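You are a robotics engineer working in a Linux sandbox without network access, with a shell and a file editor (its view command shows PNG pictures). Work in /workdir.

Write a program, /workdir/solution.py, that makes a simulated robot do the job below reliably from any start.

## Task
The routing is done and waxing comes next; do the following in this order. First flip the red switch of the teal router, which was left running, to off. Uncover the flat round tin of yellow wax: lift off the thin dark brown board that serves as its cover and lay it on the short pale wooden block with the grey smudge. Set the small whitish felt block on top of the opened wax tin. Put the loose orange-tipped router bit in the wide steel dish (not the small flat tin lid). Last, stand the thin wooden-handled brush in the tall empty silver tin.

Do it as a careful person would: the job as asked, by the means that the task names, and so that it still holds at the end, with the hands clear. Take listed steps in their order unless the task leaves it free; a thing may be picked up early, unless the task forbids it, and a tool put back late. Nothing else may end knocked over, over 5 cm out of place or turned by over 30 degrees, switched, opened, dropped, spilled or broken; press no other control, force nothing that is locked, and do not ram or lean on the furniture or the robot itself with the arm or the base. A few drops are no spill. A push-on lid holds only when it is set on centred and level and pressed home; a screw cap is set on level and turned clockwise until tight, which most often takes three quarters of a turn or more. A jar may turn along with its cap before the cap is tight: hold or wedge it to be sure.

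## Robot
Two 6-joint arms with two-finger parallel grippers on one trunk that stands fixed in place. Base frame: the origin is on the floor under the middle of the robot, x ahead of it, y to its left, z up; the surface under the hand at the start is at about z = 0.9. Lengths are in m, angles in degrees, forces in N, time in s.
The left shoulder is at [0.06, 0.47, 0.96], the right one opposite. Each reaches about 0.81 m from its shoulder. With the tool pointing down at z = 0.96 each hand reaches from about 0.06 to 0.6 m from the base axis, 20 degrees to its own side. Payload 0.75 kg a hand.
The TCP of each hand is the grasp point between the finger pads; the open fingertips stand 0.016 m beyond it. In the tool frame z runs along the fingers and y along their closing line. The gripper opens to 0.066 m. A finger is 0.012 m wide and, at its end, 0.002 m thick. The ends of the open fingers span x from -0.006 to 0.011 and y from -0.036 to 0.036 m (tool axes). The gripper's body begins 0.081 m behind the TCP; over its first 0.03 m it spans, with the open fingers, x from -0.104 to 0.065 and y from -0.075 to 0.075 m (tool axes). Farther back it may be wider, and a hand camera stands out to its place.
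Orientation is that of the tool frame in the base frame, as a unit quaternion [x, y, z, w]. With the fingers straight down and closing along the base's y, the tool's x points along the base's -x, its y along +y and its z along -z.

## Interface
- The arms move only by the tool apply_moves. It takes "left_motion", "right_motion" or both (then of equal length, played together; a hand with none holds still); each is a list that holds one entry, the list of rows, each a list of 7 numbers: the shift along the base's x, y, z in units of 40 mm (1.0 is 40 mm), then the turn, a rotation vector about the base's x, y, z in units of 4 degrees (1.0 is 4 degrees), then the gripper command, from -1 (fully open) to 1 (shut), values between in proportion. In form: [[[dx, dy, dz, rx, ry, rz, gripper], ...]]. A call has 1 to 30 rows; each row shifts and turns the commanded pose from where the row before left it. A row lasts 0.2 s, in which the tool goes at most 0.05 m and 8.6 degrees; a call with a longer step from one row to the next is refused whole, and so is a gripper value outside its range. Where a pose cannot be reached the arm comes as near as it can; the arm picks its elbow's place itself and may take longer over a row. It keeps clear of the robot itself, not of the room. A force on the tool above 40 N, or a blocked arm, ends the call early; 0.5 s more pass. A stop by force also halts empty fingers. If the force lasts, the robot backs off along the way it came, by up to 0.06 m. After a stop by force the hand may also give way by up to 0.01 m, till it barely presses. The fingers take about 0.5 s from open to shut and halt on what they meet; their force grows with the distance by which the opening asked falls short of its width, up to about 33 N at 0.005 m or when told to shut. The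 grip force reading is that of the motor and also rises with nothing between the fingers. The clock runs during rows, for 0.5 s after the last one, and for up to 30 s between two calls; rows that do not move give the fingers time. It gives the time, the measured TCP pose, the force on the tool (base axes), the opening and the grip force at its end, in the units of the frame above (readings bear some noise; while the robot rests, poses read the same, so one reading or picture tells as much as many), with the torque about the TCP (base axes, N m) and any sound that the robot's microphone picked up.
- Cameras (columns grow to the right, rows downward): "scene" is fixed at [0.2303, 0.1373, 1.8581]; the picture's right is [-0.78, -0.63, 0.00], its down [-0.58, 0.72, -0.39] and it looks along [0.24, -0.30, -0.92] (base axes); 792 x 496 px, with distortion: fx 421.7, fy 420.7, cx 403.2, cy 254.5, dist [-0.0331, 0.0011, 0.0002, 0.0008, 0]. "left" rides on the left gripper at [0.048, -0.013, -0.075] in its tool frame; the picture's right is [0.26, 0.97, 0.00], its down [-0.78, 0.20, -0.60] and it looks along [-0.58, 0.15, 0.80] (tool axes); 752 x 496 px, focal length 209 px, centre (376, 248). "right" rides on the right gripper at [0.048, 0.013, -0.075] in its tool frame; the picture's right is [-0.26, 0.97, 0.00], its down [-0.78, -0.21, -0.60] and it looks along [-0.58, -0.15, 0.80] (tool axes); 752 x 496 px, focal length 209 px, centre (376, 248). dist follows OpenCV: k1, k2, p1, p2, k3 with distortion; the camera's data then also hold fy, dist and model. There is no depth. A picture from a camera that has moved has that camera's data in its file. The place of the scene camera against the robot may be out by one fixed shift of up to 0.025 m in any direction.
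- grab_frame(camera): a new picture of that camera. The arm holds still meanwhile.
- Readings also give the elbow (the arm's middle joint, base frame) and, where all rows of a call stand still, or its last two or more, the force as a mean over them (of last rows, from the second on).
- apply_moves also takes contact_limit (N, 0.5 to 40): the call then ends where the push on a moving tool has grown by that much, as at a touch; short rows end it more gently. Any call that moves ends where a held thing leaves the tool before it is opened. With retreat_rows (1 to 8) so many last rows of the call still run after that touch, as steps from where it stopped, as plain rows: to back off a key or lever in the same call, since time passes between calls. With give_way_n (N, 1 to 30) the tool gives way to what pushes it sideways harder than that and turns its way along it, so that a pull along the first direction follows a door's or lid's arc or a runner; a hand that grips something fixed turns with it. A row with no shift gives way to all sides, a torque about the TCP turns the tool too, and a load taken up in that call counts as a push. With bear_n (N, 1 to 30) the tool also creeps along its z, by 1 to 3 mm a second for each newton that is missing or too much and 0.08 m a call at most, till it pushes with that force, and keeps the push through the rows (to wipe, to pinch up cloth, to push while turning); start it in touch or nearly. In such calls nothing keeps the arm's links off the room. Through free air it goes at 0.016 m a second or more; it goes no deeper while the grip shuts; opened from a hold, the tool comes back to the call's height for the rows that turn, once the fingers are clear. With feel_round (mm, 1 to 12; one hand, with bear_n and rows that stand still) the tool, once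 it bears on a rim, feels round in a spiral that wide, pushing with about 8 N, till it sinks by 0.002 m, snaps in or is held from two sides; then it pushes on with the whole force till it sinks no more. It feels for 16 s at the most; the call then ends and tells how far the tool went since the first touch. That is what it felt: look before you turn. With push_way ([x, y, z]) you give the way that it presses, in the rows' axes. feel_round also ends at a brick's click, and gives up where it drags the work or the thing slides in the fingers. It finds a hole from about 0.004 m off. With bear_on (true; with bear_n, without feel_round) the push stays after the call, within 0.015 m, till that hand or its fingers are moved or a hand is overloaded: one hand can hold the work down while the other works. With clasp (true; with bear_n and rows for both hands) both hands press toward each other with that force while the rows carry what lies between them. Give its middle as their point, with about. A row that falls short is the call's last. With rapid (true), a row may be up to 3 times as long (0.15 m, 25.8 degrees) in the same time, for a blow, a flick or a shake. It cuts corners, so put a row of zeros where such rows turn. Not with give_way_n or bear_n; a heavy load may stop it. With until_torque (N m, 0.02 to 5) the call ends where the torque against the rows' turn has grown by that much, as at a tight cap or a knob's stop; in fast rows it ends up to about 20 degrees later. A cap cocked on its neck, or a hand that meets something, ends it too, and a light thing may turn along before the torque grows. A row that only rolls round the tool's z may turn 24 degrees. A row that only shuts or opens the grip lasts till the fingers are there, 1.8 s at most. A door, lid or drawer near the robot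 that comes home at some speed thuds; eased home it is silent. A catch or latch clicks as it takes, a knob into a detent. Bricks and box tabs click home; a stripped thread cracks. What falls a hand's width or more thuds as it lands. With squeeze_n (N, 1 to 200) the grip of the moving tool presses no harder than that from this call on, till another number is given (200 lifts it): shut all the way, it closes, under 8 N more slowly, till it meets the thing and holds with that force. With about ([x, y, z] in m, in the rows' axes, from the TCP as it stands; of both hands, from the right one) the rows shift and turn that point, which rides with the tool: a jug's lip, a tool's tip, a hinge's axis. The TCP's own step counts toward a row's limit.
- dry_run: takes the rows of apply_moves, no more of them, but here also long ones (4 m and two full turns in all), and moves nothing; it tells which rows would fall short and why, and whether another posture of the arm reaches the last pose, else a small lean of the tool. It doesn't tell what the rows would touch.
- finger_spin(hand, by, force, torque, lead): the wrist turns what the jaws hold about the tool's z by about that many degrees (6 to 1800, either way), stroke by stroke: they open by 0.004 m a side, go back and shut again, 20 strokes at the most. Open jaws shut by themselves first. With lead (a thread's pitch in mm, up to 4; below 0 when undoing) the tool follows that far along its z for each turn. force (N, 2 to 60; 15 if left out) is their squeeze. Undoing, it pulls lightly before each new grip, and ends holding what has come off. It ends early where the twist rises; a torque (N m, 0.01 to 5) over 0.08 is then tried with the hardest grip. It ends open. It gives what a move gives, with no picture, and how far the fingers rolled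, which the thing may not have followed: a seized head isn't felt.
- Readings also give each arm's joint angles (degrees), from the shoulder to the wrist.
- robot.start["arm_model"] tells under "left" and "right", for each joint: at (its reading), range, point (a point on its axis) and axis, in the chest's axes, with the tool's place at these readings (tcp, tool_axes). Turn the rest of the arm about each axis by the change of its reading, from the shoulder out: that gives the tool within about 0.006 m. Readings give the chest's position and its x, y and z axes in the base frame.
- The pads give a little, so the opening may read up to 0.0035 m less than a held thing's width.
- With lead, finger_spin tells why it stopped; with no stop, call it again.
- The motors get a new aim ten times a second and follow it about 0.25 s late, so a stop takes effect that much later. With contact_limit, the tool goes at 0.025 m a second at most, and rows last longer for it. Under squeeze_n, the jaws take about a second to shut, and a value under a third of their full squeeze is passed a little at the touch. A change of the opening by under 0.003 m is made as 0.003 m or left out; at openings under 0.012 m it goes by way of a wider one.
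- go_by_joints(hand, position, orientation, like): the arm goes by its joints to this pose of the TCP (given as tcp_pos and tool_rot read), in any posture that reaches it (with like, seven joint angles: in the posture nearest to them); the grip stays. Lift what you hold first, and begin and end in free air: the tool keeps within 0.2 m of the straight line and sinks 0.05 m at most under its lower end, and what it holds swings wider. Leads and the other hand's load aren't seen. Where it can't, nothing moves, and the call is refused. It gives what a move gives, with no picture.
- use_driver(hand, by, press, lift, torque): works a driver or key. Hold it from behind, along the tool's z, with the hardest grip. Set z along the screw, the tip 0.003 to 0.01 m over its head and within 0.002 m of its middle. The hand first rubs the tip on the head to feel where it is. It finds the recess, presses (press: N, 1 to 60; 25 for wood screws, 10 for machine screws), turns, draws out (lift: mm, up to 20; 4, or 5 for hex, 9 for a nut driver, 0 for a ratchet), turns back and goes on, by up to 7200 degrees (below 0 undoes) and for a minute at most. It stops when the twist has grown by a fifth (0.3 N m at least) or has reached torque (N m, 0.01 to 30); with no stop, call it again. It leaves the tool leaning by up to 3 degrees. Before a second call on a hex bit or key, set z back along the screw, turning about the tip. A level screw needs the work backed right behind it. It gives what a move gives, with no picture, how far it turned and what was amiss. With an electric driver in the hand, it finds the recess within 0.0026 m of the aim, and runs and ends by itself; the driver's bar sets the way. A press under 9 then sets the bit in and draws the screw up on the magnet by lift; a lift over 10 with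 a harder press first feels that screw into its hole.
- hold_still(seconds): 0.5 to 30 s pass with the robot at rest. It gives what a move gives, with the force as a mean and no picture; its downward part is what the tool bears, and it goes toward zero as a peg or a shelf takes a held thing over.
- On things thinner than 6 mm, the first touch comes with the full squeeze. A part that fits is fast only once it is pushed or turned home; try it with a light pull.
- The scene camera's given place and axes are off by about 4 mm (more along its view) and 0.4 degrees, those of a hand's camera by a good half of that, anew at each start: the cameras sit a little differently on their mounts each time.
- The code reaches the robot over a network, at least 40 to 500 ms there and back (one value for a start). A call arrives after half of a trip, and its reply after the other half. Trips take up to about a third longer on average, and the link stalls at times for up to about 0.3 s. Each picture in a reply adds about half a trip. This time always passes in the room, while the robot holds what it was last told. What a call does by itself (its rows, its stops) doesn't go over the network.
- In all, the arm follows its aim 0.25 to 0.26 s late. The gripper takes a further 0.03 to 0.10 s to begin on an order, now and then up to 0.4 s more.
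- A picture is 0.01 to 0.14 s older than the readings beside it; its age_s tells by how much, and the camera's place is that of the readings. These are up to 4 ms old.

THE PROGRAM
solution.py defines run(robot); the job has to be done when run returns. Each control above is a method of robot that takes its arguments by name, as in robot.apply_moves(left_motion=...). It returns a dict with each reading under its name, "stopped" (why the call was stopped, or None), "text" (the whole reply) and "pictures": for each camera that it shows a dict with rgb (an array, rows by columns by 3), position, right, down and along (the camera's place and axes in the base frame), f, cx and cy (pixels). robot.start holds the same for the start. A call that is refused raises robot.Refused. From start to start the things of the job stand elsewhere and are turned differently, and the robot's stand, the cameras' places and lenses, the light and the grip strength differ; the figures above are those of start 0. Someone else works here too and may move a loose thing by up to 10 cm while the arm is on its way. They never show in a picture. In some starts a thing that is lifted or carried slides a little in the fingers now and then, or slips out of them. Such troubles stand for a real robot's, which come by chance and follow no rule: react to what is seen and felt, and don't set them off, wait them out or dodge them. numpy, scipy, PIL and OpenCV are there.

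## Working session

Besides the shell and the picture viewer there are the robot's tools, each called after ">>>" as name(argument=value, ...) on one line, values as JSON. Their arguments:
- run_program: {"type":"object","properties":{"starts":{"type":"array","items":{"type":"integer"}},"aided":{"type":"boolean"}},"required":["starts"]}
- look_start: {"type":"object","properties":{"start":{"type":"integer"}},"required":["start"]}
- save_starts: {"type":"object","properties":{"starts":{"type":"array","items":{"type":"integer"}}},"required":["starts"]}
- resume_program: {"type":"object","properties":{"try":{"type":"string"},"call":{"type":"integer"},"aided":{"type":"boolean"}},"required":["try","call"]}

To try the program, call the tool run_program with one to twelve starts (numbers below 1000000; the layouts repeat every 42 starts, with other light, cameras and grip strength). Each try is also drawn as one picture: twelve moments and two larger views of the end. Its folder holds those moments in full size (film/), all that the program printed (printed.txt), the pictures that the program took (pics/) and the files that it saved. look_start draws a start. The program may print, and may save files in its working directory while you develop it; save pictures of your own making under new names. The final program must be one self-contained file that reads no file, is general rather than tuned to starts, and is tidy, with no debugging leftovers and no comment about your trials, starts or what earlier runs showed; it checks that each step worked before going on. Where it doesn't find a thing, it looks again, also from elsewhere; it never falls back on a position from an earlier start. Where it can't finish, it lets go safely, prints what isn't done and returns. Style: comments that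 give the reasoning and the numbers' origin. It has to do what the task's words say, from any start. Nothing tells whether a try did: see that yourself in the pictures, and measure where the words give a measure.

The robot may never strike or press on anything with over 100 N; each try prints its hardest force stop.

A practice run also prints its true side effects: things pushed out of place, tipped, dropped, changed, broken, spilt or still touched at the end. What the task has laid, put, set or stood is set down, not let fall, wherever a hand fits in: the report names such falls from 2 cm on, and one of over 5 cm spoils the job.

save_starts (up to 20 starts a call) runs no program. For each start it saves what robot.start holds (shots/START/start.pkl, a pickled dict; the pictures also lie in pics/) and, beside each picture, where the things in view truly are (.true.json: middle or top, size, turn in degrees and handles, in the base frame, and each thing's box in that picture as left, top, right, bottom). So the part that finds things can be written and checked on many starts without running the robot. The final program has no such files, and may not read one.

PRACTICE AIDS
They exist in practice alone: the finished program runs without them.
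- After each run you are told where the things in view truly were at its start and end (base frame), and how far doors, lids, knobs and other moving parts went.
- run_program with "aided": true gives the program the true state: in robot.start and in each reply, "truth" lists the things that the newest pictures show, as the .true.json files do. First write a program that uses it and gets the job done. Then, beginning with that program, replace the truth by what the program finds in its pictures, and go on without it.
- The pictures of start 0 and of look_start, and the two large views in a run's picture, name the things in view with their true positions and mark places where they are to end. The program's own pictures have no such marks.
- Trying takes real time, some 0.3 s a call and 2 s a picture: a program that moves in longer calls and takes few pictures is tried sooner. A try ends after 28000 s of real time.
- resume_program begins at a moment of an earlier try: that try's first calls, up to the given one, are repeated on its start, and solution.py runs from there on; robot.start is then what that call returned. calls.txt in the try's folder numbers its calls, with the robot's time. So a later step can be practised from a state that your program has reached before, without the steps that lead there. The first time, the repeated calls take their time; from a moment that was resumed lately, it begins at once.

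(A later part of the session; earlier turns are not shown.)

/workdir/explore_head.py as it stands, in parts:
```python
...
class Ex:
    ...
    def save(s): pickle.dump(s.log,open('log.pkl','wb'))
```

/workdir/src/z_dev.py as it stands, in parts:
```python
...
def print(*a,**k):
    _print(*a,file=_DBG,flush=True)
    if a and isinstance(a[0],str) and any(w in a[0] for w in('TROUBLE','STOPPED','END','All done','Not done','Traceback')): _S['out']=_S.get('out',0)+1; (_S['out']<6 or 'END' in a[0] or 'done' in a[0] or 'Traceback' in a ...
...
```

>>> run_program(starts=[40,41,200,201,202,203,204,205,206,207,208,209], aided=false)

```text
start 40: the program ran to its end; ended at 237 s after 126 calls; force stops 0; side effects: none; picture: runs/018_start40/film.png
truly, at the start (base frame, m): router switch middle [0.504, -0.1, 1.04], turned to 24.0 degrees (shut -24.0, open 24.0); walnut scrap middle [0.46, 0.09, 0.936], turned -90.0 degrees; maple offcut middle [0.615, 0.184, 0.91], turned -109.0 degrees; hard felt block middle [0.446, -0.061, 0.91], turned 100.0 degrees; open wax tin middle [0.46, 0.09, 0.915], turned -90.0 degrees; widest router bit middle [0.39, -0.237, 0.93], turned 146.0 degrees; steel parts dish middle [0.385, -0.397, 0.921], turned -161.0 degrees; glue brush middle [0.523, -0.199, 0.904], turned 136.0 degrees; brush tin middle [0.747, -0.249, 0.942], turned -68.0 degrees; glue-specked bar clamp trigger middle [0.379, 0.492, 0.917], turned to -0.0 degrees (shut 0.0, open 20.0); glue-specked bar clamp middle [0.366, 0.536, 0.917], turned -95.0 degrees; glue-specked bar clamp release lever middle [0.388, 0.529, 0.917], turned to -0.0 degrees (shut 0.0, open 10.0); blue-banded battery middle [0.55, -0.1, 1.099], turned -90.0 degrees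; steel rule middle [0.46, 0.557, 0.921], turned -148.0 degrees; glue-specked bar clamp bar middle [0.5, 0.546, 0.917], slid to 0.1159 (shut 0.0, open 0.198); plunge router middle [0.55, -0.1, 1.005], turned -90.0 degrees
truly, at the end (base frame, m): router switch middle [0.504, -0.099, 1.03], turned to -24.0 degrees (shut -24.0, open 24.0); walnut scrap middle [0.616, 0.184, 0.926], turned -33.0 degrees; maple offcut middle [0.615, 0.184, 0.91], turned -109.0 degrees; hard felt block middle [0.46, 0.09, 0.94], turned 131.0 degrees; open wax tin middle [0.46, 0.09, 0.915], turned -90.0 degrees; widest router bit middle [0.38, -0.387, 0.923], turned 29.0 degrees; steel parts dish middle [0.385, -0.397, 0.921], turned -161.0 degrees; glue brush middle [0.729, -0.259, 0.979], turned -146.0 degrees; brush tin middle [0.747, -0.249, 0.942], turned -68.0 degrees; glue-specked bar clamp middle [0.366, 0.536, 0.917], turned -95.0 degrees; glue-specked bar clamp release lever middle [0.388, 0.529, 0.917], turned to -0.0 degrees (shut 0.0, open 10.0); glue-specked bar clamp trigger middle [0.379, 0.492, 0.917], turned to -0.0 degrees (shut 0.0, open 20.0); steel rule middle [0.46, 0.557, 0.921], turned -148.0 degrees; glue-specked bar clamp bar middle [0.5, 0.546, 0.917], slid to 0.1159 (shut 0.0, open 0.198)
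truly, parts that move: router switch turns from -24 (shut) to 24 (open) degrees: 24 at the start, -24 to 24 on the way, -24 at the end; glue-specked bar clamp trigger turns from 0 (shut) to 20 (open) degrees: -0 at the start, -0 to -0 on the way, -0 at the end; glue-specked bar clamp release lever turns from 0 (shut) to 10 (open) degrees: -0 at the start, -0 to -0 on the way, -0 at the end; glue-specked bar clamp bar slides from 0 (shut) to 198 (open) mm: 115.9 at the start, 115.9 to 115.9 on the way, 115.9 at the end; router base slides from 0 (shut) to 14 (open) mm: -0 at the start, -0 to 1.5 on the way, -0 at the end; router bit turns from 0 (shut) to 360 (open) degrees: 149808 at the start, 149808 to 174260 on the way, 174260 at the end
All done.

start 41: the program ran to its end; ended at 340 s after 151 calls; force stops 0; side effects: none; picture: runs/018_start41/film.png
truly, at the start (base frame, m): router switch middle [0.504, 0.0, 1.04], turned to 24.0 degrees (shut -24.0, open 24.0); walnut scrap middle [0.46, 0.19, 0.936], turned -90.0 degrees; maple offcut middle [0.68, 0.299, 0.91], turned 168.0 degrees; hard felt block middle [0.475, 0.043, 0.91], turned -122.0 degrees; open wax tin middle [0.46, 0.19, 0.915], turned -90.0 degrees; widest router bit middle [0.462, -0.064, 0.93], turned -95.0 degrees; steel parts dish middle [0.412, -0.305, 0.921], turned 164.0 degrees; glue brush middle [0.337, 0.014, 0.904], turned -68.0 degrees; brush tin middle [0.655, -0.22, 0.942], turned 159.0 degrees; blue-banded battery middle [0.55, 0.0, 1.099], turned -90.0 degrees; plunge router middle [0.55, 0.0, 1.005], turned -90.0 degrees; router base middle [0.549, -0.001, 0.912], slid to -0.0 (shut 0.0, open 0.014)
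truly, at the end (base frame, m): router switch middle [0.504, 0.0, 1.03], turned to -24.0 degrees (shut -24.0, open 24.0); walnut scrap middle [0.682, 0.298, 0.926], turned -12.0 degrees; maple offcut middle [0.68, 0.299, 0.91], turned 168.0 degrees; hard felt block middle [0.461, 0.19, 0.94], turned -122.0 degrees; open wax tin middle [0.459, 0.191, 0.915], turned -91.0 degrees; widest router bit middle [0.401, -0.312, 0.923], turned 180.0 degrees; steel parts dish middle [0.412, -0.305, 0.921], turned 164.0 degrees; glue brush middle [0.647, -0.24, 0.979], turned -119.0 degrees; brush tin middle [0.655, -0.22, 0.942], turned 159.0 degrees; glue-specked bar clamp middle [0.366, 0.636, 0.917], turned -95.0 degrees; steel rule middle [0.46, 0.657, 0.921], turned -148.0 degrees; glue-specked bar clamp bar middle [0.5, 0.646, 0.917], slid to 0.1159 (shut 0.0, open 0.198)
truly, parts that move: router switch turns from -24 (shut) to 24 (open) degrees: 24 at the start, -24 to 24 on the way, -24 at the end; router base slides from 0 (shut) to 14 (open) mm: -0 at the start, -0 to -0 on the way, -0 at the end; glue-specked bar clamp trigger turns from 0 (shut) to 20 (open) degrees: -0 at the start, -0 to -0 on the way, -0 at the end; glue-specked bar clamp release lever turns from 0 (shut) to 10 (open) degrees: -0 at the start, -0 to -0 on the way, -0 at the end; glue-specked bar clamp bar slides from 0 (shut) to 198 (open) mm: 115.9 at the start, 115.9 to 115.9 on the way, 115.9 at the end; router bit turns from 0 (shut) to 360 (open) degrees: 170296 at the start, 170296 to 211510 on the way, 211510 at the end; third cabinet top drawer slides from 0 (shut) to 380 (open) mm: -0 at the start, -0 to -0 on the way, -0 at the end
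All done.

start 200: the program ran to its end; ended at 264 s after 125 calls; force stops 0; side effects: none; picture: runs/018_start200/film.png
truly, at the start (base frame, m): router switch middle [0.504, 0.0, 1.04], turned to 24.0 degrees (shut -24.0, open 24.0); walnut scrap middle [0.46, 0.19, 0.936], turned -90.0 degrees; maple offcut middle [0.726, 0.246, 0.91], turned 33.0 degrees; hard felt block middle [0.354, 0.069, 0.91], turned 56.0 degrees; open wax tin middle [0.46, 0.19, 0.915], turned -90.0 degrees; widest router bit middle [0.42, -0.131, 0.93], turned -160.0 degrees; steel parts dish middle [0.47, -0.25, 0.921], turned -90.0 degrees; glue brush middle [0.338, -0.256, 0.904], turned 77.0 degrees; brush tin middle [0.626, -0.259, 0.942], turned -161.0 degrees; blue-banded battery middle [0.55, 0.0, 1.099], turned -90.0 degrees; plunge router middle [0.55, 0.0, 1.005], turned -90.0 degrees; router base middle [0.549, -0.001, 0.912], slid to -0.0 (shut 0.0, open 0.014)
truly, at the end (base frame, m): router switch middle [0.504, -0.001, 1.03], turned to -24.0 degrees (shut -24.0, open 24.0); walnut scrap middle [0.728, 0.243, 0.926], turned -12.0 degrees; maple offcut middle [0.726, 0.244, 0.91], turned 34.0 degrees; hard felt block middle [0.458, 0.19, 0.94], turned -4.0 degrees; open wax tin middle [0.46, 0.19, 0.915], turned -90.0 degrees; widest router bit middle [0.475, -0.252, 0.923], turned 88.0 degrees; steel parts dish middle [0.47, -0.25, 0.921], turned -90.0 degrees; glue brush middle [0.626, -0.259, 0.99], turned -25.0 degrees; brush tin middle [0.626, -0.259, 0.942], turned -161.0 degrees; glue-specked bar clamp middle [0.366, 0.636, 0.917], turned -95.0 degrees; glue-specked bar clamp trigger middle [0.379, 0.592, 0.917], turned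 to -0.0 degrees (shut 0.0, open 20.0); glue-specked bar clamp release lever middle [0.388, 0.629, 0.917], turned to -0.0 degrees (shut 0.0, open 10.0); steel rule middle [0.46, 0.657, 0.921], turned -148.0 degrees; glue-specked bar clamp bar middle [0.5, 0.646, 0.917], slid to 0.1159 (shut 0.0, open 0.198)
truly, parts that move: router switch turns from -24 (shut) to 24 (open) degrees: 24 at the start, -24 to 24 on the way, -24 at the end; router base slides from 0 (shut) to 14 (open) mm: -0 at the start, -0 to 1.5 on the way, -0 at the end; glue-specked bar clamp trigger turns from 0 (shut) to 20 (open) degrees: -0 at the start, -0 to -0 on the way, -0 at the end; glue-specked bar clamp release lever turns from 0 (shut) to 10 (open) degrees: -0 at the start, -0 to -0 on the way, -0 at the end; glue-specked bar clamp bar slides from 0 (shut) to 198 (open) mm: 115.9 at the start, 115.9 to 115.9 on the way, 115.9 at the end; router bit turns from 0 (shut) to 360 (open) degrees: 166238 at the start, 166238 to 198140 on the way, 198140 at the end
All done.

start 201: the program ran to its end; ended at 300 s after 153 calls; force stops 0; side effects: none; picture: runs/018_start201/film.png
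truly, at the start (base frame, m): router switch middle [0.454, 0.0, 1.04], turned to 24.0 degrees (shut -24.0, open 24.0); walnut scrap middle [0.41, 0.19, 0.936], turned -90.0 degrees; maple offcut middle [0.53, 0.29, 0.91], turned -179.0 degrees; hard felt block middle [0.32, 0.099, 0.91], turned 61.0 degrees; open wax tin middle [0.41, 0.19, 0.915], turned -90.0 degrees; widest router bit middle [0.5, -0.196, 0.93], turned 45.0 degrees; steel parts dish middle [0.467, -0.325, 0.921], turned 103.0 degrees; glue brush middle [0.283, -0.223, 0.904], turned 94.0 degrees; brush tin middle [0.635, -0.174, 0.942], turned 159.0 degrees; blue-banded battery middle [0.5, 0.0, 1.099], turned -90.0 degrees; plunge router middle [0.5, 0.0, 1.005], turned -90.0 degrees; router base middle [0.499, -0.001, 0.912], slid to -0.0 (shut 0.0, open 0.014)
truly, at the end (base frame, m): router switch middle [0.454, 0.001, 1.03], turned to -24.0 degrees (shut -24.0, open 24.0); walnut scrap middle [0.531, 0.287, 0.926], turned 176.0 degrees; maple offcut middle [0.53, 0.29, 0.91], turned -179.0 degrees; hard felt block middle [0.405, 0.191, 0.94], turned -78.0 degrees; open wax tin middle [0.406, 0.189, 0.915], turned -89.0 degrees; widest router bit middle [0.489, -0.349, 0.923], turned -72.0 degrees; steel parts dish middle [0.467, -0.325, 0.921], turned 103.0 degrees; glue brush middle [0.635, -0.174, 0.99], turned -11.0 degrees; brush tin middle [0.635, -0.174, 0.942], turned 159.0 degrees; glue-specked bar clamp middle [0.316, 0.636, 0.917], turned -95.0 degrees; glue-specked bar clamp trigger middle [0.329, 0.592, 0.917], turned to -0.0 degrees (shut 0.0, open 20.0); glue-specked bar clamp release lever middle [0.338, 0.629, 0.917], turned to -0.0 degrees (shut 0.0, open 10.0);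 steel rule middle [0.41, 0.657, 0.921], turned -148.0 degrees; glue-specked bar clamp bar middle [0.45, 0.646, 0.917], slid to 0.1159 (shut 0.0, open 0.198); wax tin lid middle [0.559, -0.475, 0.904], turned -90.0 degrees
truly, parts that move: router switch turns from -24 (shut) to 24 (open) degrees: 24 at the start, -24 to 24 on the way, -24 at the end; router base slides from 0 (shut) to 14 (open) mm: -0 at the start, -0 to 0.7 on the way, -0 at the end; glue-specked bar clamp trigger turns from 0 (shut) to 20 (open) degrees: -0 at the start, -0 to -0 on the way, -0 at the end; glue-specked bar clamp release lever turns from 0 (shut) to 10 (open) degrees: -0 at the start, -0 to -0 on the way, -0 at the end; glue-specked bar clamp bar slides from 0 (shut) to 198 (open) mm: 115.9 at the start, 115.9 to 115.9 on the way, 115.9 at the end; router bit turns from 0 (shut) to 360 (open) degrees: 169364 at the start, 169364 to 209315 on the way, 209315 at the end
All done.

start 202: the program ran to its end; ended at 286 s after 128 calls; force stops 0; side effects: none; picture: runs/018_start202/film.png
truly, at the start (base frame, m): router switch middle [0.504, 0.1, 1.04], turned to 24.0 degrees (shut -24.0, open 24.0); walnut scrap middle [0.46, 0.29, 0.936], turned -90.0 degrees; maple offcut middle [0.72, 0.418, 0.91], turned -68.0 degrees; hard felt block middle [0.555, 0.227, 0.91], turned 172.0 degrees; open wax tin middle [0.46, 0.29, 0.915], turned -90.0 degrees; widest router bit middle [0.527, -0.064, 0.93], turned -138.0 degrees; steel parts dish middle [0.44, -0.198, 0.921], turned 141.0 degrees; glue brush middle [0.352, 0.104, 0.904], turned -76.0 degrees; brush tin middle [0.666, -0.181, 0.942], turned -4.0 degrees; blue-banded battery middle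 [0.55, 0.1, 1.099], turned -90.0 degrees; plunge router middle [0.55, 0.1, 1.005], turned -90.0 degrees; router base middle [0.549, 0.099, 0.912], slid to -0.0 (shut 0.0, open 0.014); wax tin lid middle [0.609, -0.375, 0.904], turned -90.0 degrees
truly, at the end (base frame, m): router switch middle [0.504, 0.1, 1.03], turned to -24.0 degrees (shut -24.0, open 24.0); walnut scrap middle [0.72, 0.417, 0.926], turned 7.0 degrees; maple offcut middle [0.72, 0.418, 0.91], turned -68.0 degrees; hard felt block middle [0.46, 0.291, 0.94], turned 60.0 degrees; open wax tin middle [0.46, 0.29, 0.915], turned -90.0 degrees; widest router bit middle [0.446, -0.189, 0.923], turned -44.0 degrees; steel parts dish middle [0.44, -0.198, 0.921], turned 141.0 degrees; glue brush middle [0.664, -0.183, 0.99], turned -77.0 degrees; brush tin middle [0.666, -0.181, 0.942], turned -4.0 degrees; glue-specked bar clamp bar middle [0.5, 0.746, 0.917], slid to 0.1159 (shut 0.0, open 0.198)
truly, parts that move: router switch turns from -24 (shut) to 24 (open) degrees: 24 at the start, -24 to 24 on the way, -24 at the end; router base slides from 0 (shut) to 14 (open) mm: -0 at the start, -0 to 0.1 on the way, -0 at the end; glue-specked bar clamp trigger turns from 0 (shut) to 20 (open) degrees: -0 at the start, -0 to -0 on the way, -0 at the end; glue-specked bar clamp release lever turns from 0 (shut) to 10 (open) degrees: -0 at the start, -0 to -0 on the way, -0 at the end; glue-specked bar clamp bar slides from 0 (shut) to 198 (open) mm: 115.9 at the start, 115.9 to 115.9 on the way, 115.9 at the end; router bit turns from 0 (shut) to 360 (open) degrees: 155828 at the start, 155828 to 197874 on the way, 197874 at the end
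All done.

start 203: the program ran to its end; ended at 254 s after 128 calls; force stops 0; side effects: none; picture: runs/018_start203/film.png
truly, at the start (base frame, m): router switch middle [0.504, 0.0, 1.04], turned to 24.0 degrees (shut -24.0, open 24.0); walnut scrap middle [0.46, 0.19, 0.936], turned -90.0 degrees; maple offcut middle [0.631, 0.259, 0.91], turned 74.0 degrees; hard felt block middle [0.482, 0.06, 0.91], turned -172.0 degrees; open wax tin middle [0.46, 0.19, 0.915], turned -90.0 degrees; widest router bit middle [0.559, -0.131, 0.93], turned -9.0 degrees; steel parts dish middle [0.389, -0.275, 0.921], turned -89.0 degrees; glue brush middle [0.437, -0.063, 0.904], turned -70.0 degrees; brush tin middle [0.594, -0.294, 0.942], turned -152.0 degrees; glue-specked bar clamp trigger middle [0.379, 0.592, 0.917], turned to -0.0 degrees (shut 0.0, open 20.0); glue-specked bar clamp middle [0.366, 0.636, 0.917], turned -95.0 degrees; glue-specked bar clamp release lever middle [0.388, 0.629, 0.917], turned to -0.0 degrees (shut 0.0, open 10.0); blue-banded battery middle [0.55, 0.0, 1.099], turned -90.0 degrees; steel rule middle [0.46, 0.657, 0.921], turned -148.0 degrees; plunge router middle [0.55, 0.0, 1.005], turned -90.0 degrees; glue-specked bar clamp bar middle [0.5, 0.646, 0.917], slid to 0.1159 (shut 0.0, open 0.198)
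truly, at the end (base frame, m): router switch middle [0.504, 0.0, 1.03], turned to -24.0 degrees (shut -24.0, open 24.0); walnut scrap middle [0.631, 0.258, 0.926], turned -45.0 degrees; maple offcut middle [0.631, 0.259, 0.91], turned 75.0 degrees; hard felt block middle [0.461, 0.189, 0.94], turned 154.0 degrees; open wax tin middle [0.46, 0.19, 0.915], turned -90.0 degrees; widest router bit middle [0.392, -0.272, 0.923], turned 119.0 degrees; steel parts dish middle [0.389, -0.275, 0.921], turned -89.0 degrees; glue brush middle [0.592, -0.296, 0.99], turned -138.0 degrees; brush tin middle [0.594, -0.294, 0.942], turned -152.0 degrees; glue-specked bar clamp middle [0.366, 0.636, 0.917], turned -95.0 degrees; glue-specked bar clamp trigger middle [0.379, 0.592, 0.917], turned to -0.0 degrees (shut 0.0, open 20.0); glue-specked bar clamp release lever middle [0.388, 0.629, 0.917], turned to -0.0 degrees (shut 0.0, open 10.0); steel rule middle [0.46, 0.657, 0.921], turned -148.0 degrees; glue-specked bar clamp bar middle [0.5, 0.646, 0.917], slid to 0.1159 (shut 0.0, open 0.198)
truly, parts that move: router switch turns from -24 (shut) to 24 (open) degrees: 24 at the start, -24 to 24 on the way, -24 at the end; glue-specked bar clamp trigger turns from 0 (shut) to 20 (open) degrees: -0 at the start, -0 to -0 on the way, -0 at the end; glue-specked bar clamp release lever turns from 0 (shut) to 10 (open) degrees: -0 at the start, -0 to -0 on the way, -0 at the end; glue-specked bar clamp bar slides from 0 (shut) to 198 (open) mm: 115.9 at the start, 115.9 to 115.9 on the way, 115.9 at the end; router base slides from 0 (shut) to 14 (open) mm: -0 at the start, -0 to 0.2 on the way, -0 at the end; router bit turns from 0 (shut) to 360 (open) degrees: 154664 at the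 start, 154664 to 180579 on the way, 180579 at the end
All done.

start 204: the program ran to its end; ended at 264 s after 132 calls; force stops 0; side effects: none; picture: runs/018_start204/film.png
truly, at the start (base frame, m): router switch middle [0.504, 0.1, 1.04], turned to 24.0 degrees (shut -24.0, open 24.0); walnut scrap middle [0.46, 0.29, 0.936], turned -90.0 degrees; maple offcut middle [0.622, 0.371, 0.91], turned 52.0 degrees; hard felt block middle [0.461, 0.037, 0.91], turned -124.0 degrees; open wax tin middle [0.46, 0.29, 0.915], turned -90.0 degrees; widest router bit middle [0.402, -0.064, 0.93], turned -82.0 degrees; steel parts dish middle [0.411, -0.188, 0.921], turned -28.0 degrees; glue brush middle [0.346, 0.159, 0.904], turned -120.0 degrees; brush tin middle [0.627, -0.104, 0.942], turned 112.0 degrees; glue-specked bar clamp middle [0.366, 0.736, 0.917], turned -95.0 degrees; glue-specked bar clamp trigger middle [0.379, 0.692, 0.917], turned to -0.0 degrees (shut 0.0, open 20.0); glue-specked bar clamp release lever middle [0.388, 0.729, 0.917], turned to -0.0 degrees (shut 0.0, open 10.0); steel rule middle [0.46, 0.757, 0.921], turned -148.0 degrees; glue-specked bar clamp bar middle [0.5, 0.746, 0.917], slid to 0.1159 (shut 0.0, open 0.198); wax tin lid middle [0.609, -0.375, 0.904], turned -90.0 degrees
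truly, at the end (base frame, m): router switch middle [0.504, 0.1, 1.03], turned to -24.0 degrees (shut -24.0, open 24.0); walnut scrap middle [0.624, 0.371, 0.926], turned 22.0 degrees; maple offcut middle [0.622, 0.371, 0.91], turned 52.0 degrees; hard felt block middle [0.46, 0.29, 0.94], turned -160.0 degrees; open wax tin middle [0.46, 0.29, 0.915], turned -90.0 degrees; widest router bit middle [0.421, -0.192, 0.923], turned 28.0 degrees; steel parts dish middle [0.411, -0.188, 0.921], turned -28.0 degrees; glue brush middle [0.613, -0.12, 0.978], turned -132.0 degrees; brush tin middle [0.627, -0.104, 0.942], turned 112.0 degrees
truly, parts that move: router switch turns from -24 (shut) to 24 (open) degrees: 24 at the start, -24 to 24 on the way, -24 at the end; glue-specked bar clamp trigger turns from 0 (shut) to 20 (open) degrees: -0 at the start, -0 to -0 on the way, -0 at the end; glue-specked bar clamp release lever turns from 0 (shut) to 10 (open) degrees: -0 at the start, -0 to -0 on the way, -0 at the end; glue-specked bar clamp bar slides from 0 (shut) to 198 (open) mm: 115.9 at the start, 115.9 to 115.9 on the way, 115.9 at the end; router base slides from 0 (shut) to 14 (open) mm: -0 at the start, -0 to 1.9 on the way, -0 at the end; router bit turns from 0 (shut) to 360 (open) degrees: 170429 at the start, 170429 to 198406 on the way, 198406 at the end; third cabinet top drawer slides from 0 (shut) to 380 (open) mm: -0 at the start, -0 to -0 on the way, -0 at the end
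All done.

start 205: the program ran to its end; ended at 298 s after 142 calls; force stops 0; side effects: none; picture: runs/018_start205/film.png
truly, at the start (base frame, m): router switch middle [0.504, 0.0, 1.04], turned to 24.0 degrees (shut -24.0, open 24.0); walnut scrap middle [0.46, 0.19, 0.936], turned -90.0 degrees; maple offcut middle [0.634, 0.225, 0.91], turned -30.0 degrees; hard felt block middle [0.47, 0.079, 0.91], turned 169.0 degrees; open wax tin middle [0.46, 0.19, 0.915], turned -90.0 degrees; widest router bit middle [0.511, -0.127, 0.93], turned -96.0 degrees; steel parts dish middle [0.44, -0.341, 0.921], turned -110.0 degrees; glue brush middle [0.337, 0.033, 0.904], turned -118.0 degrees; brush tin middle [0.718, -0.154, 0.942], turned 74.0 degrees; blue-banded battery middle [0.55, 0.0, 1.099], turned -90.0 degrees; plunge router middle [0.55, 0.0, 1.005], turned -90.0 degrees; router base middle [0.549, -0.001, 0.912], slid to -0.0 (shut 0.0, open 0.014)
truly, at the end (base frame, m): router switch middle [0.504, 0.0, 1.03], turned to -24.0 degrees (shut -24.0, open 24.0); walnut scrap middle [0.633, 0.225, 0.926], turned -30.0 degrees; maple offcut middle [0.633, 0.224, 0.91], turned -30.0 degrees; hard felt block middle [0.46, 0.187, 0.94], turned 160.0 degrees; open wax tin middle [0.46, 0.19, 0.915], turned -90.0 degrees; widest router bit middle [0.451, -0.33, 0.923], turned 78.0 degrees; steel parts dish middle [0.44, -0.341, 0.921], turned -110.0 degrees; glue brush middle [0.697, -0.158, 0.979], turned -176.0 degrees; brush tin middle [0.718, -0.154, 0.942], turned 74.0 degrees; glue-specked bar clamp middle [0.366, 0.636, 0.917], turned -95.0 degrees; glue-specked bar clamp trigger middle [0.379, 0.592, 0.917], turned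 to -0.0 degrees (shut 0.0, open 20.0); glue-specked bar clamp release lever middle [0.388, 0.629, 0.917], turned to -0.0 degrees (shut 0.0, open 10.0); steel rule middle [0.46, 0.657, 0.921], turned -148.0 degrees; glue-specked bar clamp bar middle [0.5, 0.646, 0.917], slid to 0.1159 (shut 0.0, open 0.198)
truly, parts that move: router switch turns from -24 (shut) to 24 (open) degrees: 24 at the start, -24 to 24 on the way, -24 at the end; router base slides from 0 (shut) to 14 (open) mm: -0 at the start, -0 to 0.7 on the way, -0 at the end; glue-specked bar clamp trigger turns from 0 (shut) to 20 (open) degrees: -0 at the start, -0 to -0 on the way, -0 at the end; glue-specked bar clamp release lever turns from 0 (shut) to 10 (open) degrees: -0 at the start, -0 to -0 on the way, -0 at the end; glue-specked bar clamp bar slides from 0 (shut) to 198 (open) mm: 115.9 at the start, 115.9 to 115.9 on the way, 115.9 at the end; router bit turns from 0 (shut) to 360 (open) degrees: 174253 at the start, 174253 to 205790 on the way, 205790 at the end
All done.

start 206: the program ran to its end; ended at 298 s after 140 calls; force stops 0; side effects: none; picture: runs/018_start206/film.png
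truly, at the start (base frame, m): router switch middle [0.554, 0.05, 1.04], turned to 24.0 degrees (shut -24.0, open 24.0); walnut scrap middle [0.51, 0.24, 0.936], turned -90.0 degrees; maple offcut middle [0.654, 0.318, 0.91], turned 123.0 degrees; hard felt block middle [0.499, 0.028, 0.91], turned -111.0 degrees; open wax tin middle [0.51, 0.24, 0.915], turned -90.0 degrees; widest router bit middle [0.497, -0.07, 0.93], turned -22.0 degrees; steel parts dish middle [0.478, -0.287, 0.921], turned -177.0 degrees; glue brush middle [0.383, -0.094, 0.904], turned 63.0 degrees; brush tin middle [0.671, -0.223, 0.942], turned 150.0 degrees; blue-banded battery middle [0.6, 0.05, 1.099], turned -90.0 degrees; plunge router middle [0.6, 0.05, 1.005], turned -90.0 degrees; router base middle [0.599, 0.049, 0.912], slid to -0.0 (shut 0.0, open 0.014)
truly, at the end (base frame, m): router switch middle [0.554, 0.05, 1.03], turned to -24.0 degrees (shut -24.0, open 24.0); walnut scrap middle [0.652, 0.319, 0.926], turned -42.0 degrees; maple offcut middle [0.654, 0.318, 0.91], turned 123.0 degrees; hard felt block middle [0.509, 0.24, 0.94], turned -62.0 degrees; open wax tin middle [0.51, 0.24, 0.915], turned -90.0 degrees; widest router bit middle [0.484, -0.284, 0.923], turned -89.0 degrees; steel parts dish middle [0.478, -0.287, 0.921], turned -177.0 degrees; glue brush middle [0.682, -0.206, 0.978], turned 57.0 degrees; brush tin middle [0.671, -0.223, 0.942], turned 150.0 degrees; glue-specked bar clamp middle [0.416, 0.686, 0.917], turned -95.0 degrees; glue-specked bar clamp trigger middle [0.429, 0.642, 0.917], turned to -0.0 degrees (shut 0.0, open 20.0); glue-specked bar clamp release lever middle [0.438, 0.679, 0.917], turned to -0.0 degrees (shut 0.0, open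 10.0); steel rule middle [0.51, 0.707, 0.921], turned -148.0 degrees; glue-specked bar clamp bar middle [0.55, 0.696, 0.917], slid to 0.1159 (shut 0.0, open 0.198)
truly, parts that move: router switch turns from -24 (shut) to 24 (open) degrees: 24 at the start, -24 to 24 on the way, -24 at the end; router base slides from 0 (shut) to 14 (open) mm: -0 at the start, -0 to 1.1 on the way, -0 at the end; glue-specked bar clamp trigger turns from 0 (shut) to 20 (open) degrees: -0 at the start, -0 to -0 on the way, -0 at the end; glue-specked bar clamp release lever turns from 0 (shut) to 10 (open) degrees: -0 at the start, -0 to -0 on the way, -0 at the end; glue-specked bar clamp bar slides from 0 (shut) to 198 (open) mm: 115.9 at the start, 115.9 to 115.9 on the way, 115.9 at the end; router bit turns from 0 (shut) to 360 (open) degrees: 166205 at the start, 166205 to 197874 on the way, 197874 at the end
Trouble: the felt has moved
All done.

start 207: the program ran to its end; ended at 315 s after 132 calls; force stops 0; side effects: none; picture: runs/018_start207/film.png
truly, at the start (base frame, m): router switch middle [0.504, 0.05, 1.04], turned to 24.0 degrees (shut -24.0, open 24.0); walnut scrap middle [0.46, 0.24, 0.936], turned -90.0 degrees; maple offcut middle [0.583, 0.227, 0.91], turned 86.0 degrees; hard felt block middle [0.463, 0.049, 0.91], turned -75.0 degrees; open wax tin middle [0.46, 0.24, 0.915], turned -90.0 degrees; widest router bit middle [0.477, -0.041, 0.93], turned -69.0 degrees; steel parts dish middle [0.436, -0.239, 0.921], turned 34.0 degrees; glue brush middle [0.321, -0.017, 0.904], turned -77.0 degrees; brush tin middle [0.679, -0.127, 0.942], turned -120.0 degrees; blue-banded battery middle [0.55, 0.05, 1.099], turned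 -90.0 degrees; plunge router middle [0.55, 0.05, 1.005], turned -90.0 degrees; router base middle [0.549, 0.049, 0.912], slid to -0.0 (shut 0.0, open 0.014)
truly, at the end (base frame, m): router switch middle [0.504, 0.05, 1.03], turned to -24.0 degrees (shut -24.0, open 24.0); walnut scrap middle [0.582, 0.224, 0.926], turned -64.0 degrees; maple offcut middle [0.583, 0.227, 0.91], turned 86.0 degrees; hard felt block middle [0.466, 0.236, 0.94], turned -10.0 degrees; open wax tin middle [0.465, 0.237, 0.915], turned -92.0 degrees; widest router bit middle [0.454, -0.252, 0.923], turned 35.0 degrees; steel parts dish middle [0.436, -0.239, 0.921], turned 34.0 degrees; glue brush middle [0.676, -0.128, 0.99], turned -67.0 degrees; brush tin middle [0.679, -0.127, 0.942], turned -120.0 degrees; glue-specked bar clamp trigger middle [0.379, 0.642, 0.917], turned to -0.0 degrees (shut 0.0, open 20.0); glue-specked bar clamp middle [0.366, 0.686, 0.917], turned -95.0 degrees
truly, parts that move: router switch turns from -24 (shut) to 24 (open) degrees: 24 at the start, -24 to 24 on the way, -24 at the end; router base slides from 0 (shut) to 14 (open) mm: -0 at the start, -0 to -0 on the way, -0 at the end; glue-specked bar clamp trigger turns from 0 (shut) to 20 (open) degrees: -0 at the start, -0 to -0 on the way, -0 at the end; glue-specked bar clamp release lever turns from 0 (shut) to 10 (open) degrees: -0 at the start, -0 to -0 on the way, -0 at the end; glue-specked bar clamp bar slides from 0 (shut) to 198 (open) mm: 115.9 at the start, 115.9 to 115.9 on the way, 115.9 at the end; router bit turns from 0 (shut) to 360 (open) degrees: 172491 at the start, 172491 to 203328 on the way, 203328 at the end
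Trouble: the felt is not where it was
All done.

start 208: the program ran to its end; ended at 247 s after 129 calls; force stops 0; side effects: none; picture: runs/018_start208/film.png
truly, at the start (base frame, m): router switch middle [0.504, -0.1, 1.04], turned to 24.0 degrees (shut -24.0, open 24.0); walnut scrap middle [0.46, 0.09, 0.936], turned -90.0 degrees; maple offcut middle [0.615, 0.184, 0.91], turned -109.0 degrees; hard felt block middle [0.446, -0.061, 0.91], turned 100.0 degrees; open wax tin middle [0.46, 0.09, 0.915], turned -90.0 degrees; widest router bit middle [0.39, -0.237, 0.93], turned 146.0 degrees; steel parts dish middle [0.385, -0.397, 0.921], turned -161.0 degrees; glue brush middle [0.523, -0.2, 0.904], turned 136.0 degrees; brush tin middle [0.747, -0.249, 0.942], turned -68.0 degrees; glue-specked bar clamp trigger middle [0.379, 0.492, 0.917], turned to -0.0 degrees (shut 0.0, open 20.0); glue-specked bar clamp middle [0.366, 0.536, 0.917], turned -95.0 degrees; glue-specked bar clamp release lever middle [0.388, 0.529, 0.917], turned to -0.0 degrees (shut 0.0, open 10.0); blue-banded battery middle [0.55, -0.1, 1.099], turned -90.0 degrees; steel rule middle [0.46, 0.557, 0.921], turned -148.0 degrees; plunge router middle [0.55, -0.1, 1.005], turned -90.0 degrees; glue-specked bar clamp bar middle [0.5, 0.546, 0.917], slid to 0.1159 (shut 0.0, open 0.198)
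truly, at the end (base frame, m): router switch middle [0.504, -0.1, 1.03], turned to -24.0 degrees (shut -24.0, open 24.0); walnut scrap middle [0.616, 0.185, 0.926], turned -33.0 degrees; maple offcut middle [0.616, 0.186, 0.91], turned -109.0 degrees; hard felt block middle [0.459, 0.09, 0.94], turned 132.0 degrees; open wax tin middle [0.461, 0.089, 0.915], turned -90.0 degrees; widest router bit middle [0.379, -0.389, 0.923], turned 45.0 degrees; steel parts dish middle [0.385, -0.397, 0.921], turned -161.0 degrees; glue brush middle [0.726, -0.248, 0.978], turned 176.0 degrees; brush tin middle [0.747, -0.249, 0.942], turned -68.0 degrees; glue-specked bar clamp middle [0.366, 0.536, 0.917], turned -95.0 degrees; glue-specked bar clamp release lever middle [0.388, 0.529, 0.917], turned to -0.0 degrees (shut 0.0, open 10.0); glue-specked bar clamp trigger middle [0.379, 0.492, 0.917], turned to -0.0 degrees (shut 0.0, open 20.0); steel rule middle [0.46, 0.557, 0.921], turned -148.0 degrees; glue-specked bar clamp bar middle [0.5, 0.546, 0.917], slid to 0.1159 (shut 0.0, open 0.198)
truly, parts that move: router switch turns from -24 (shut) to 24 (open) degrees: 24 at the start, -24 to 24 on the way, -24 at the end; glue-specked bar clamp trigger turns from 0 (shut) to 20 (open) degrees: -0 at the start, -0 to -0 on the way, -0 at the end; glue-specked bar clamp release lever turns from 0 (shut) to 10 (open) degrees: -0 at the start, -0 to -0 on the way, -0 at the end; glue-specked bar clamp bar slides from 0 (shut) to 198 (open) mm: 115.9 at the start, 115.9 to 115.9 on the way, 115.9 at the end; router base slides from 0 (shut) to 14 (open) mm: -0 at the start, -0 to 0.4 on the way, -0 at the end; router bit turns from 0 (shut) to 360 (open) degrees: 147646 at the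 start, 147646 to 179049 on the way, 179049 at the end
All done.

start 209: the program ran to its end; ended at 312 s after 148 calls; force stops 0; side effects: none; picture: runs/018_start209/film.png
truly, at the start (base frame, m): router switch middle [0.504, 0.0, 1.04], turned to 24.0 degrees (shut -24.0, open 24.0); walnut scrap middle [0.46, 0.19, 0.936], turned -90.0 degrees; maple offcut middle [0.68, 0.299, 0.91], turned 168.0 degrees; hard felt block middle [0.475, 0.043, 0.91], turned -122.0 degrees; open wax tin middle [0.46, 0.19, 0.915], turned -90.0 degrees; widest router bit middle [0.462, -0.064, 0.93], turned -95.0 degrees; steel parts dish middle [0.412, -0.305, 0.921], turned 164.0 degrees; glue brush middle [0.337, 0.014, 0.904], turned -68.0 degrees; brush tin middle [0.655, -0.22, 0.942], turned 159.0 degrees; glue-specked bar clamp trigger middle [0.379, 0.592, 0.917], turned to -0.0 degrees (shut 0.0, open 20.0); glue-specked bar clamp middle [0.366, 0.636, 0.917], turned -95.0 degrees; glue-specked bar clamp release lever middle [0.388, 0.629, 0.917], turned to -0.0 degrees (shut 0.0, open 10.0); blue-banded battery middle [0.55, 0.0, 1.099], turned -90.0 degrees; steel rule middle [0.46, 0.657, 0.921], turned -148.0 degrees; plunge router middle [0.55, 0.0, 1.005], turned -90.0 degrees; glue-specked bar clamp bar middle [0.5, 0.646, 0.917], slid to 0.1159 (shut 0.0, open 0.198)
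truly, at the end (base frame, m): router switch middle [0.504, 0.0, 1.03], turned to -24.0 degrees (shut -24.0, open 24.0); walnut scrap middle [0.68, 0.299, 0.926], turned -12.0 degrees; maple offcut middle [0.68, 0.299, 0.91], turned 168.0 degrees; hard felt block middle [0.46, 0.187, 0.94], turned -124.0 degrees; open wax tin middle [0.46, 0.19, 0.915], turned -90.0 degrees; widest router bit middle [0.418, -0.3, 0.923], turned 137.0 degrees; steel parts dish middle [0.412, -0.305, 0.921], turned 164.0 degrees; glue brush middle [0.656, -0.216, 0.99], turned 164.0 degrees; brush tin middle [0.655, -0.22, 0.942], turned 159.0 degrees; glue-specked bar clamp middle [0.366, 0.636, 0.917], turned -95.0 degrees; glue-specked bar clamp trigger middle [0.379, 0.592, 0.917], turned to -0.0 degrees (shut 0.0, open 20.0); glue-specked bar clamp release lever middle [0.388, 0.629, 0.917], turned to -0.0 degrees (shut 0.0, open 10.0); steel rule middle [0.46, 0.657, 0.921], turned -148.0 degrees; glue-specked bar clamp bar middle [0.5, 0.646, 0.917], slid to 0.1159 (shut 0.0, open 0.198)
truly, parts that move: router switch turns from -24 (shut) to 24 (open) degrees: 24 at the start, -24 to 24 on the way, -24 at the end; glue-specked bar clamp trigger turns from 0 (shut) to 20 (open) degrees: -0 at the start, -0 to -0 on the way, -0 at the end; glue-specked bar clamp release lever turns from 0 (shut) to 10 (open) degrees: -0 at the start, -0 to -0 on the way, -0 at the end; glue-specked bar clamp bar slides from 0 (shut) to 198 (open) mm: 115.9 at the start, 115.9 to 115.9 on the way, 115.9 at the end; router base slides from 0 (shut) to 14 (open) mm: -0 at the start, -0 to -0 on the way, -0 at the end; router bit turns from 0 (shut) to 360 (open) degrees: 155329 at the start,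 155329 to 180645 on the way, 180645 at the end
All done.
```

View /workdir/runs/018_start40/film.png

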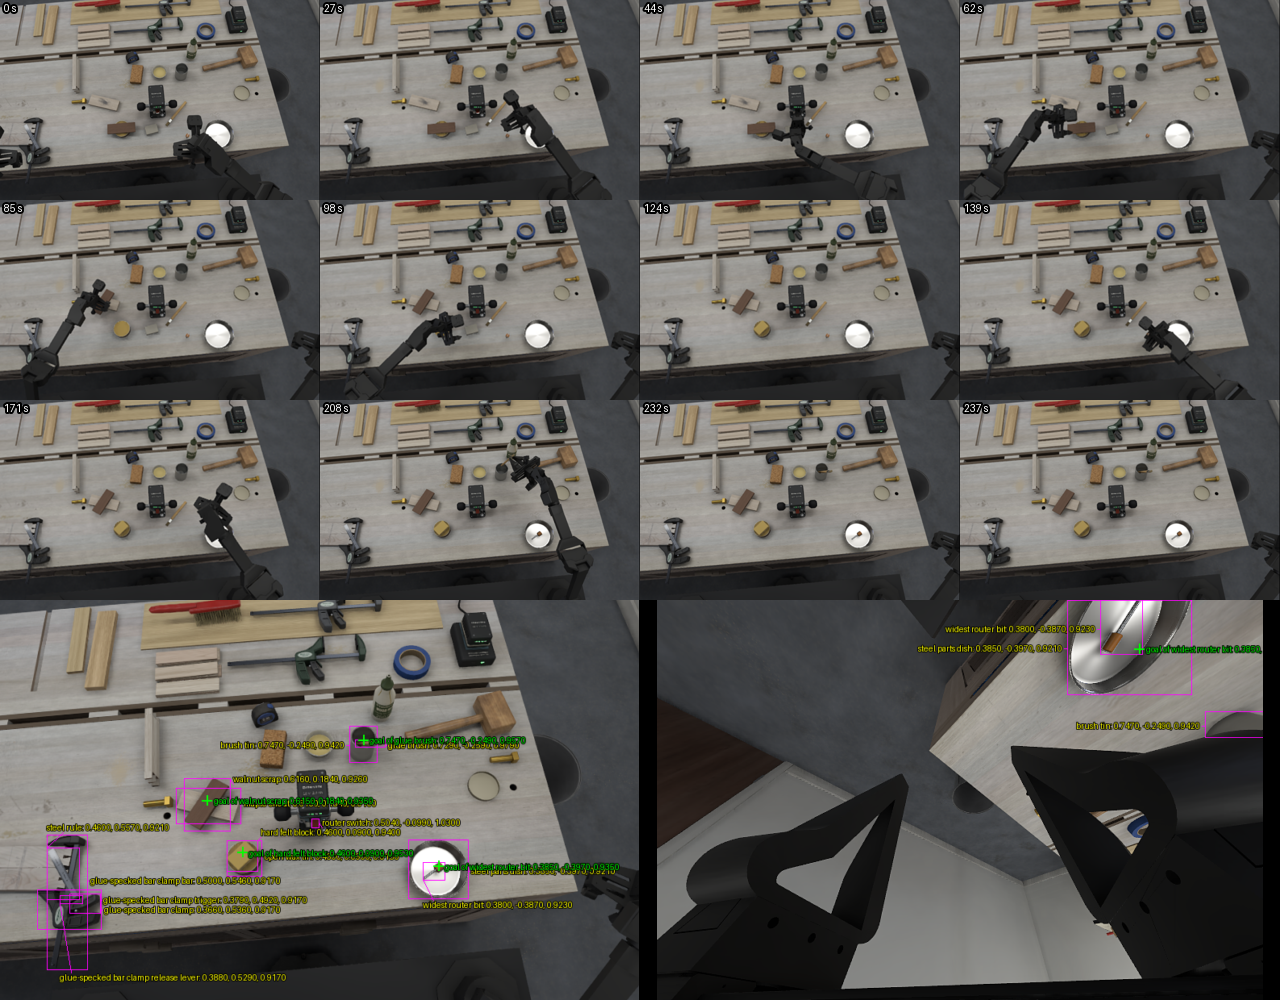

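View /workdir/runs/018_start41/film.png

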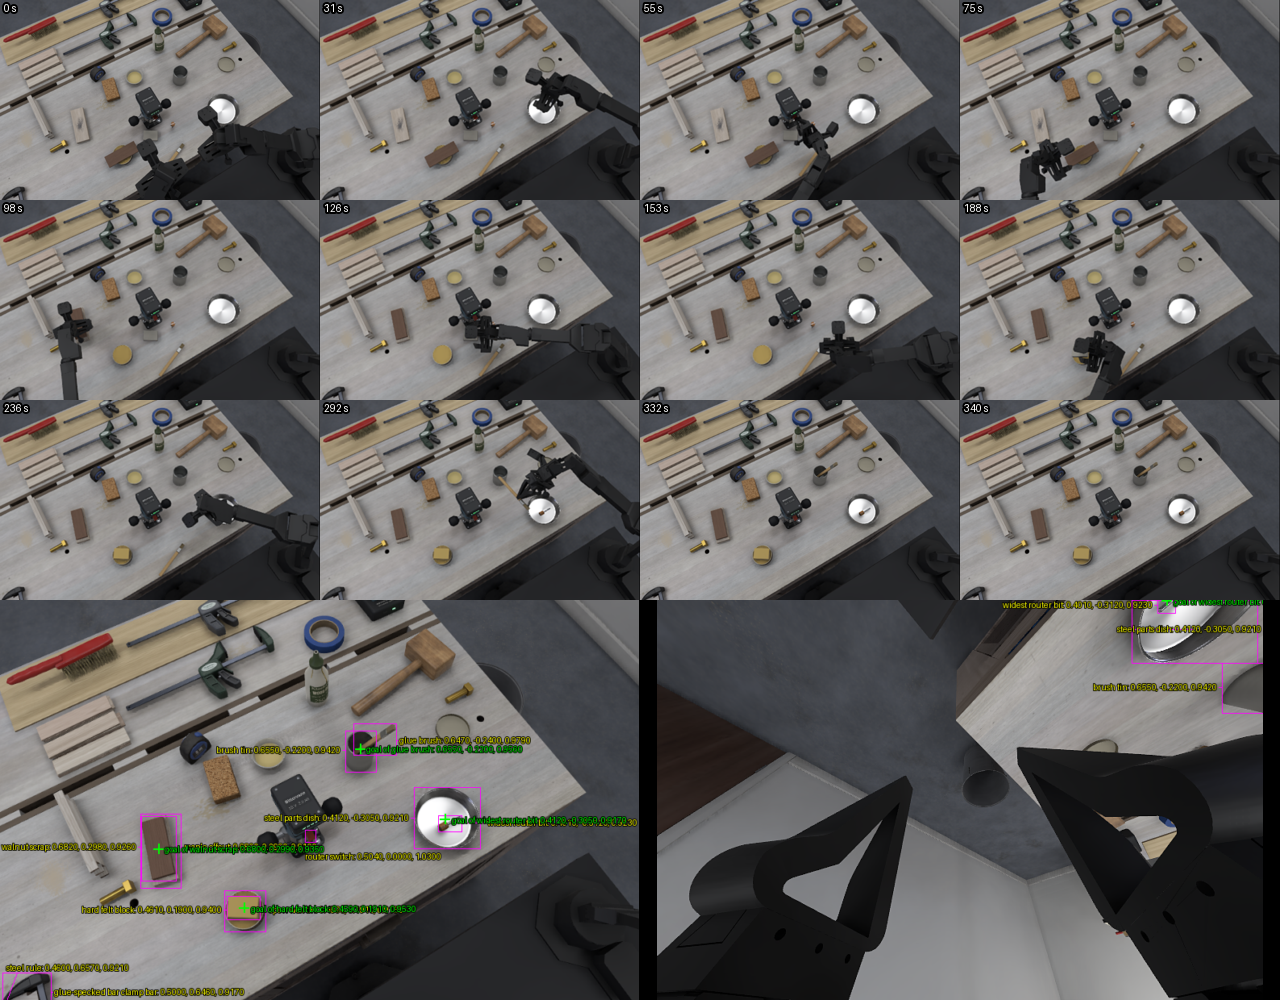

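```bash
cd /workdir; ls runs/018_start40 runs/018_start40/film; for d in runs/018_start*; do echo $d; cat $d/printed.txt; done
```

```text
runs/018_start40:
calls.txt
film
film.png
pics
printed.txt
solution.py

runs/018_start40/film:
00_0s.png
01_27s.png
02_44s.png
03_62s.png
04_85s.png
05_98s.png
06_124s.png
07_139s.png
08_171s.png
09_208s.png
10_232s.png
11_237s.png
runs/018_start200
All done.
runs/018_start201
All done.
runs/018_start202
All done.
runs/018_start203
All done.
runs/018_start204
All done.
runs/018_start205
All done.
runs/018_start206
Trouble: the felt has moved
All done.
runs/018_start207
Trouble: the felt is not where it was
All done.
runs/018_start208
All done.
runs/018_start209
All done.
runs/018_start40
All done.
runs/018_start41
All done.
```

```bash
cd /workdir && grep -n -i "wax\b\|yellow\|waxed" src/b_shapes.py src/c_seeing.py src/d_belief.py | head -20; python3 -c "
from PIL import Image
import glob
fs=sorted(glob.glob('runs/018_start41/film/*.png'))
print(Image.open(fs[0]).size)
W=Image.new('RGB',(1500,900))
for i,k in enumerate([0,4,6,8,10,11]):
    im=Image.open(fs[k]).convert('RGB'); w,h=im.size
    W.paste(im.crop((int(w*.2),int(h*.5),int(w*.6),int(h*.95))).resize((500,450),Image.LANCZOS),((i%3)*500,(i//3)*450))
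W.save('v/felt41.png')"
```

```text
src/b_shapes.py:54:        """Felt turns yellow on the wax, whose top is 0.03 m up. Lower down, yellow is the brush's handle."""
src/b_shapes.py:55:        return 'waxed felt' if self.colour == 'felt' and pose[2, 3] > BENCH + 0.036 else self.colour
src/b_shapes.py:117:    'wax tin': [lathe([(0.042, -0.015), (0.042, 0.015)], facets=32, colour='wax', outline='all')],
src/c_seeing.py:13:    'wax': ((-0.35, 0.13, 0.38), (0.35, 0.07, 0.16)),
src/c_seeing.py:20:COLOURS = {**{name: [name] for name in HUES}, 'pale': ['bench', 'felt'], 'waxed felt': ['felt', 'wax'],
src/d_belief.py:8:DESTINATION = {'board': 'block', 'felt': 'wax tin', 'bit': 'dish', 'brush': 'tall tin'}      # in the task's order
src/d_belief.py:15:    'board': [(resting('board', WAX_TOP), 90, 'wax tin'), (resting('board', BLOCK_TOP), 90, 'block'),
src/d_belief.py:17:    'wax tin': [(resting('wax tin'), 0, None)],
src/d_belief.py:25:    'felt': [(resting('felt'), 90, None), (resting('felt', WAX_TOP), 90, 'wax tin'),
src/d_belief.py:327:        if name == 'wax tin' and name not in self.poses:    # told from the dish of yellow glue by its cover
(640, 400)
```

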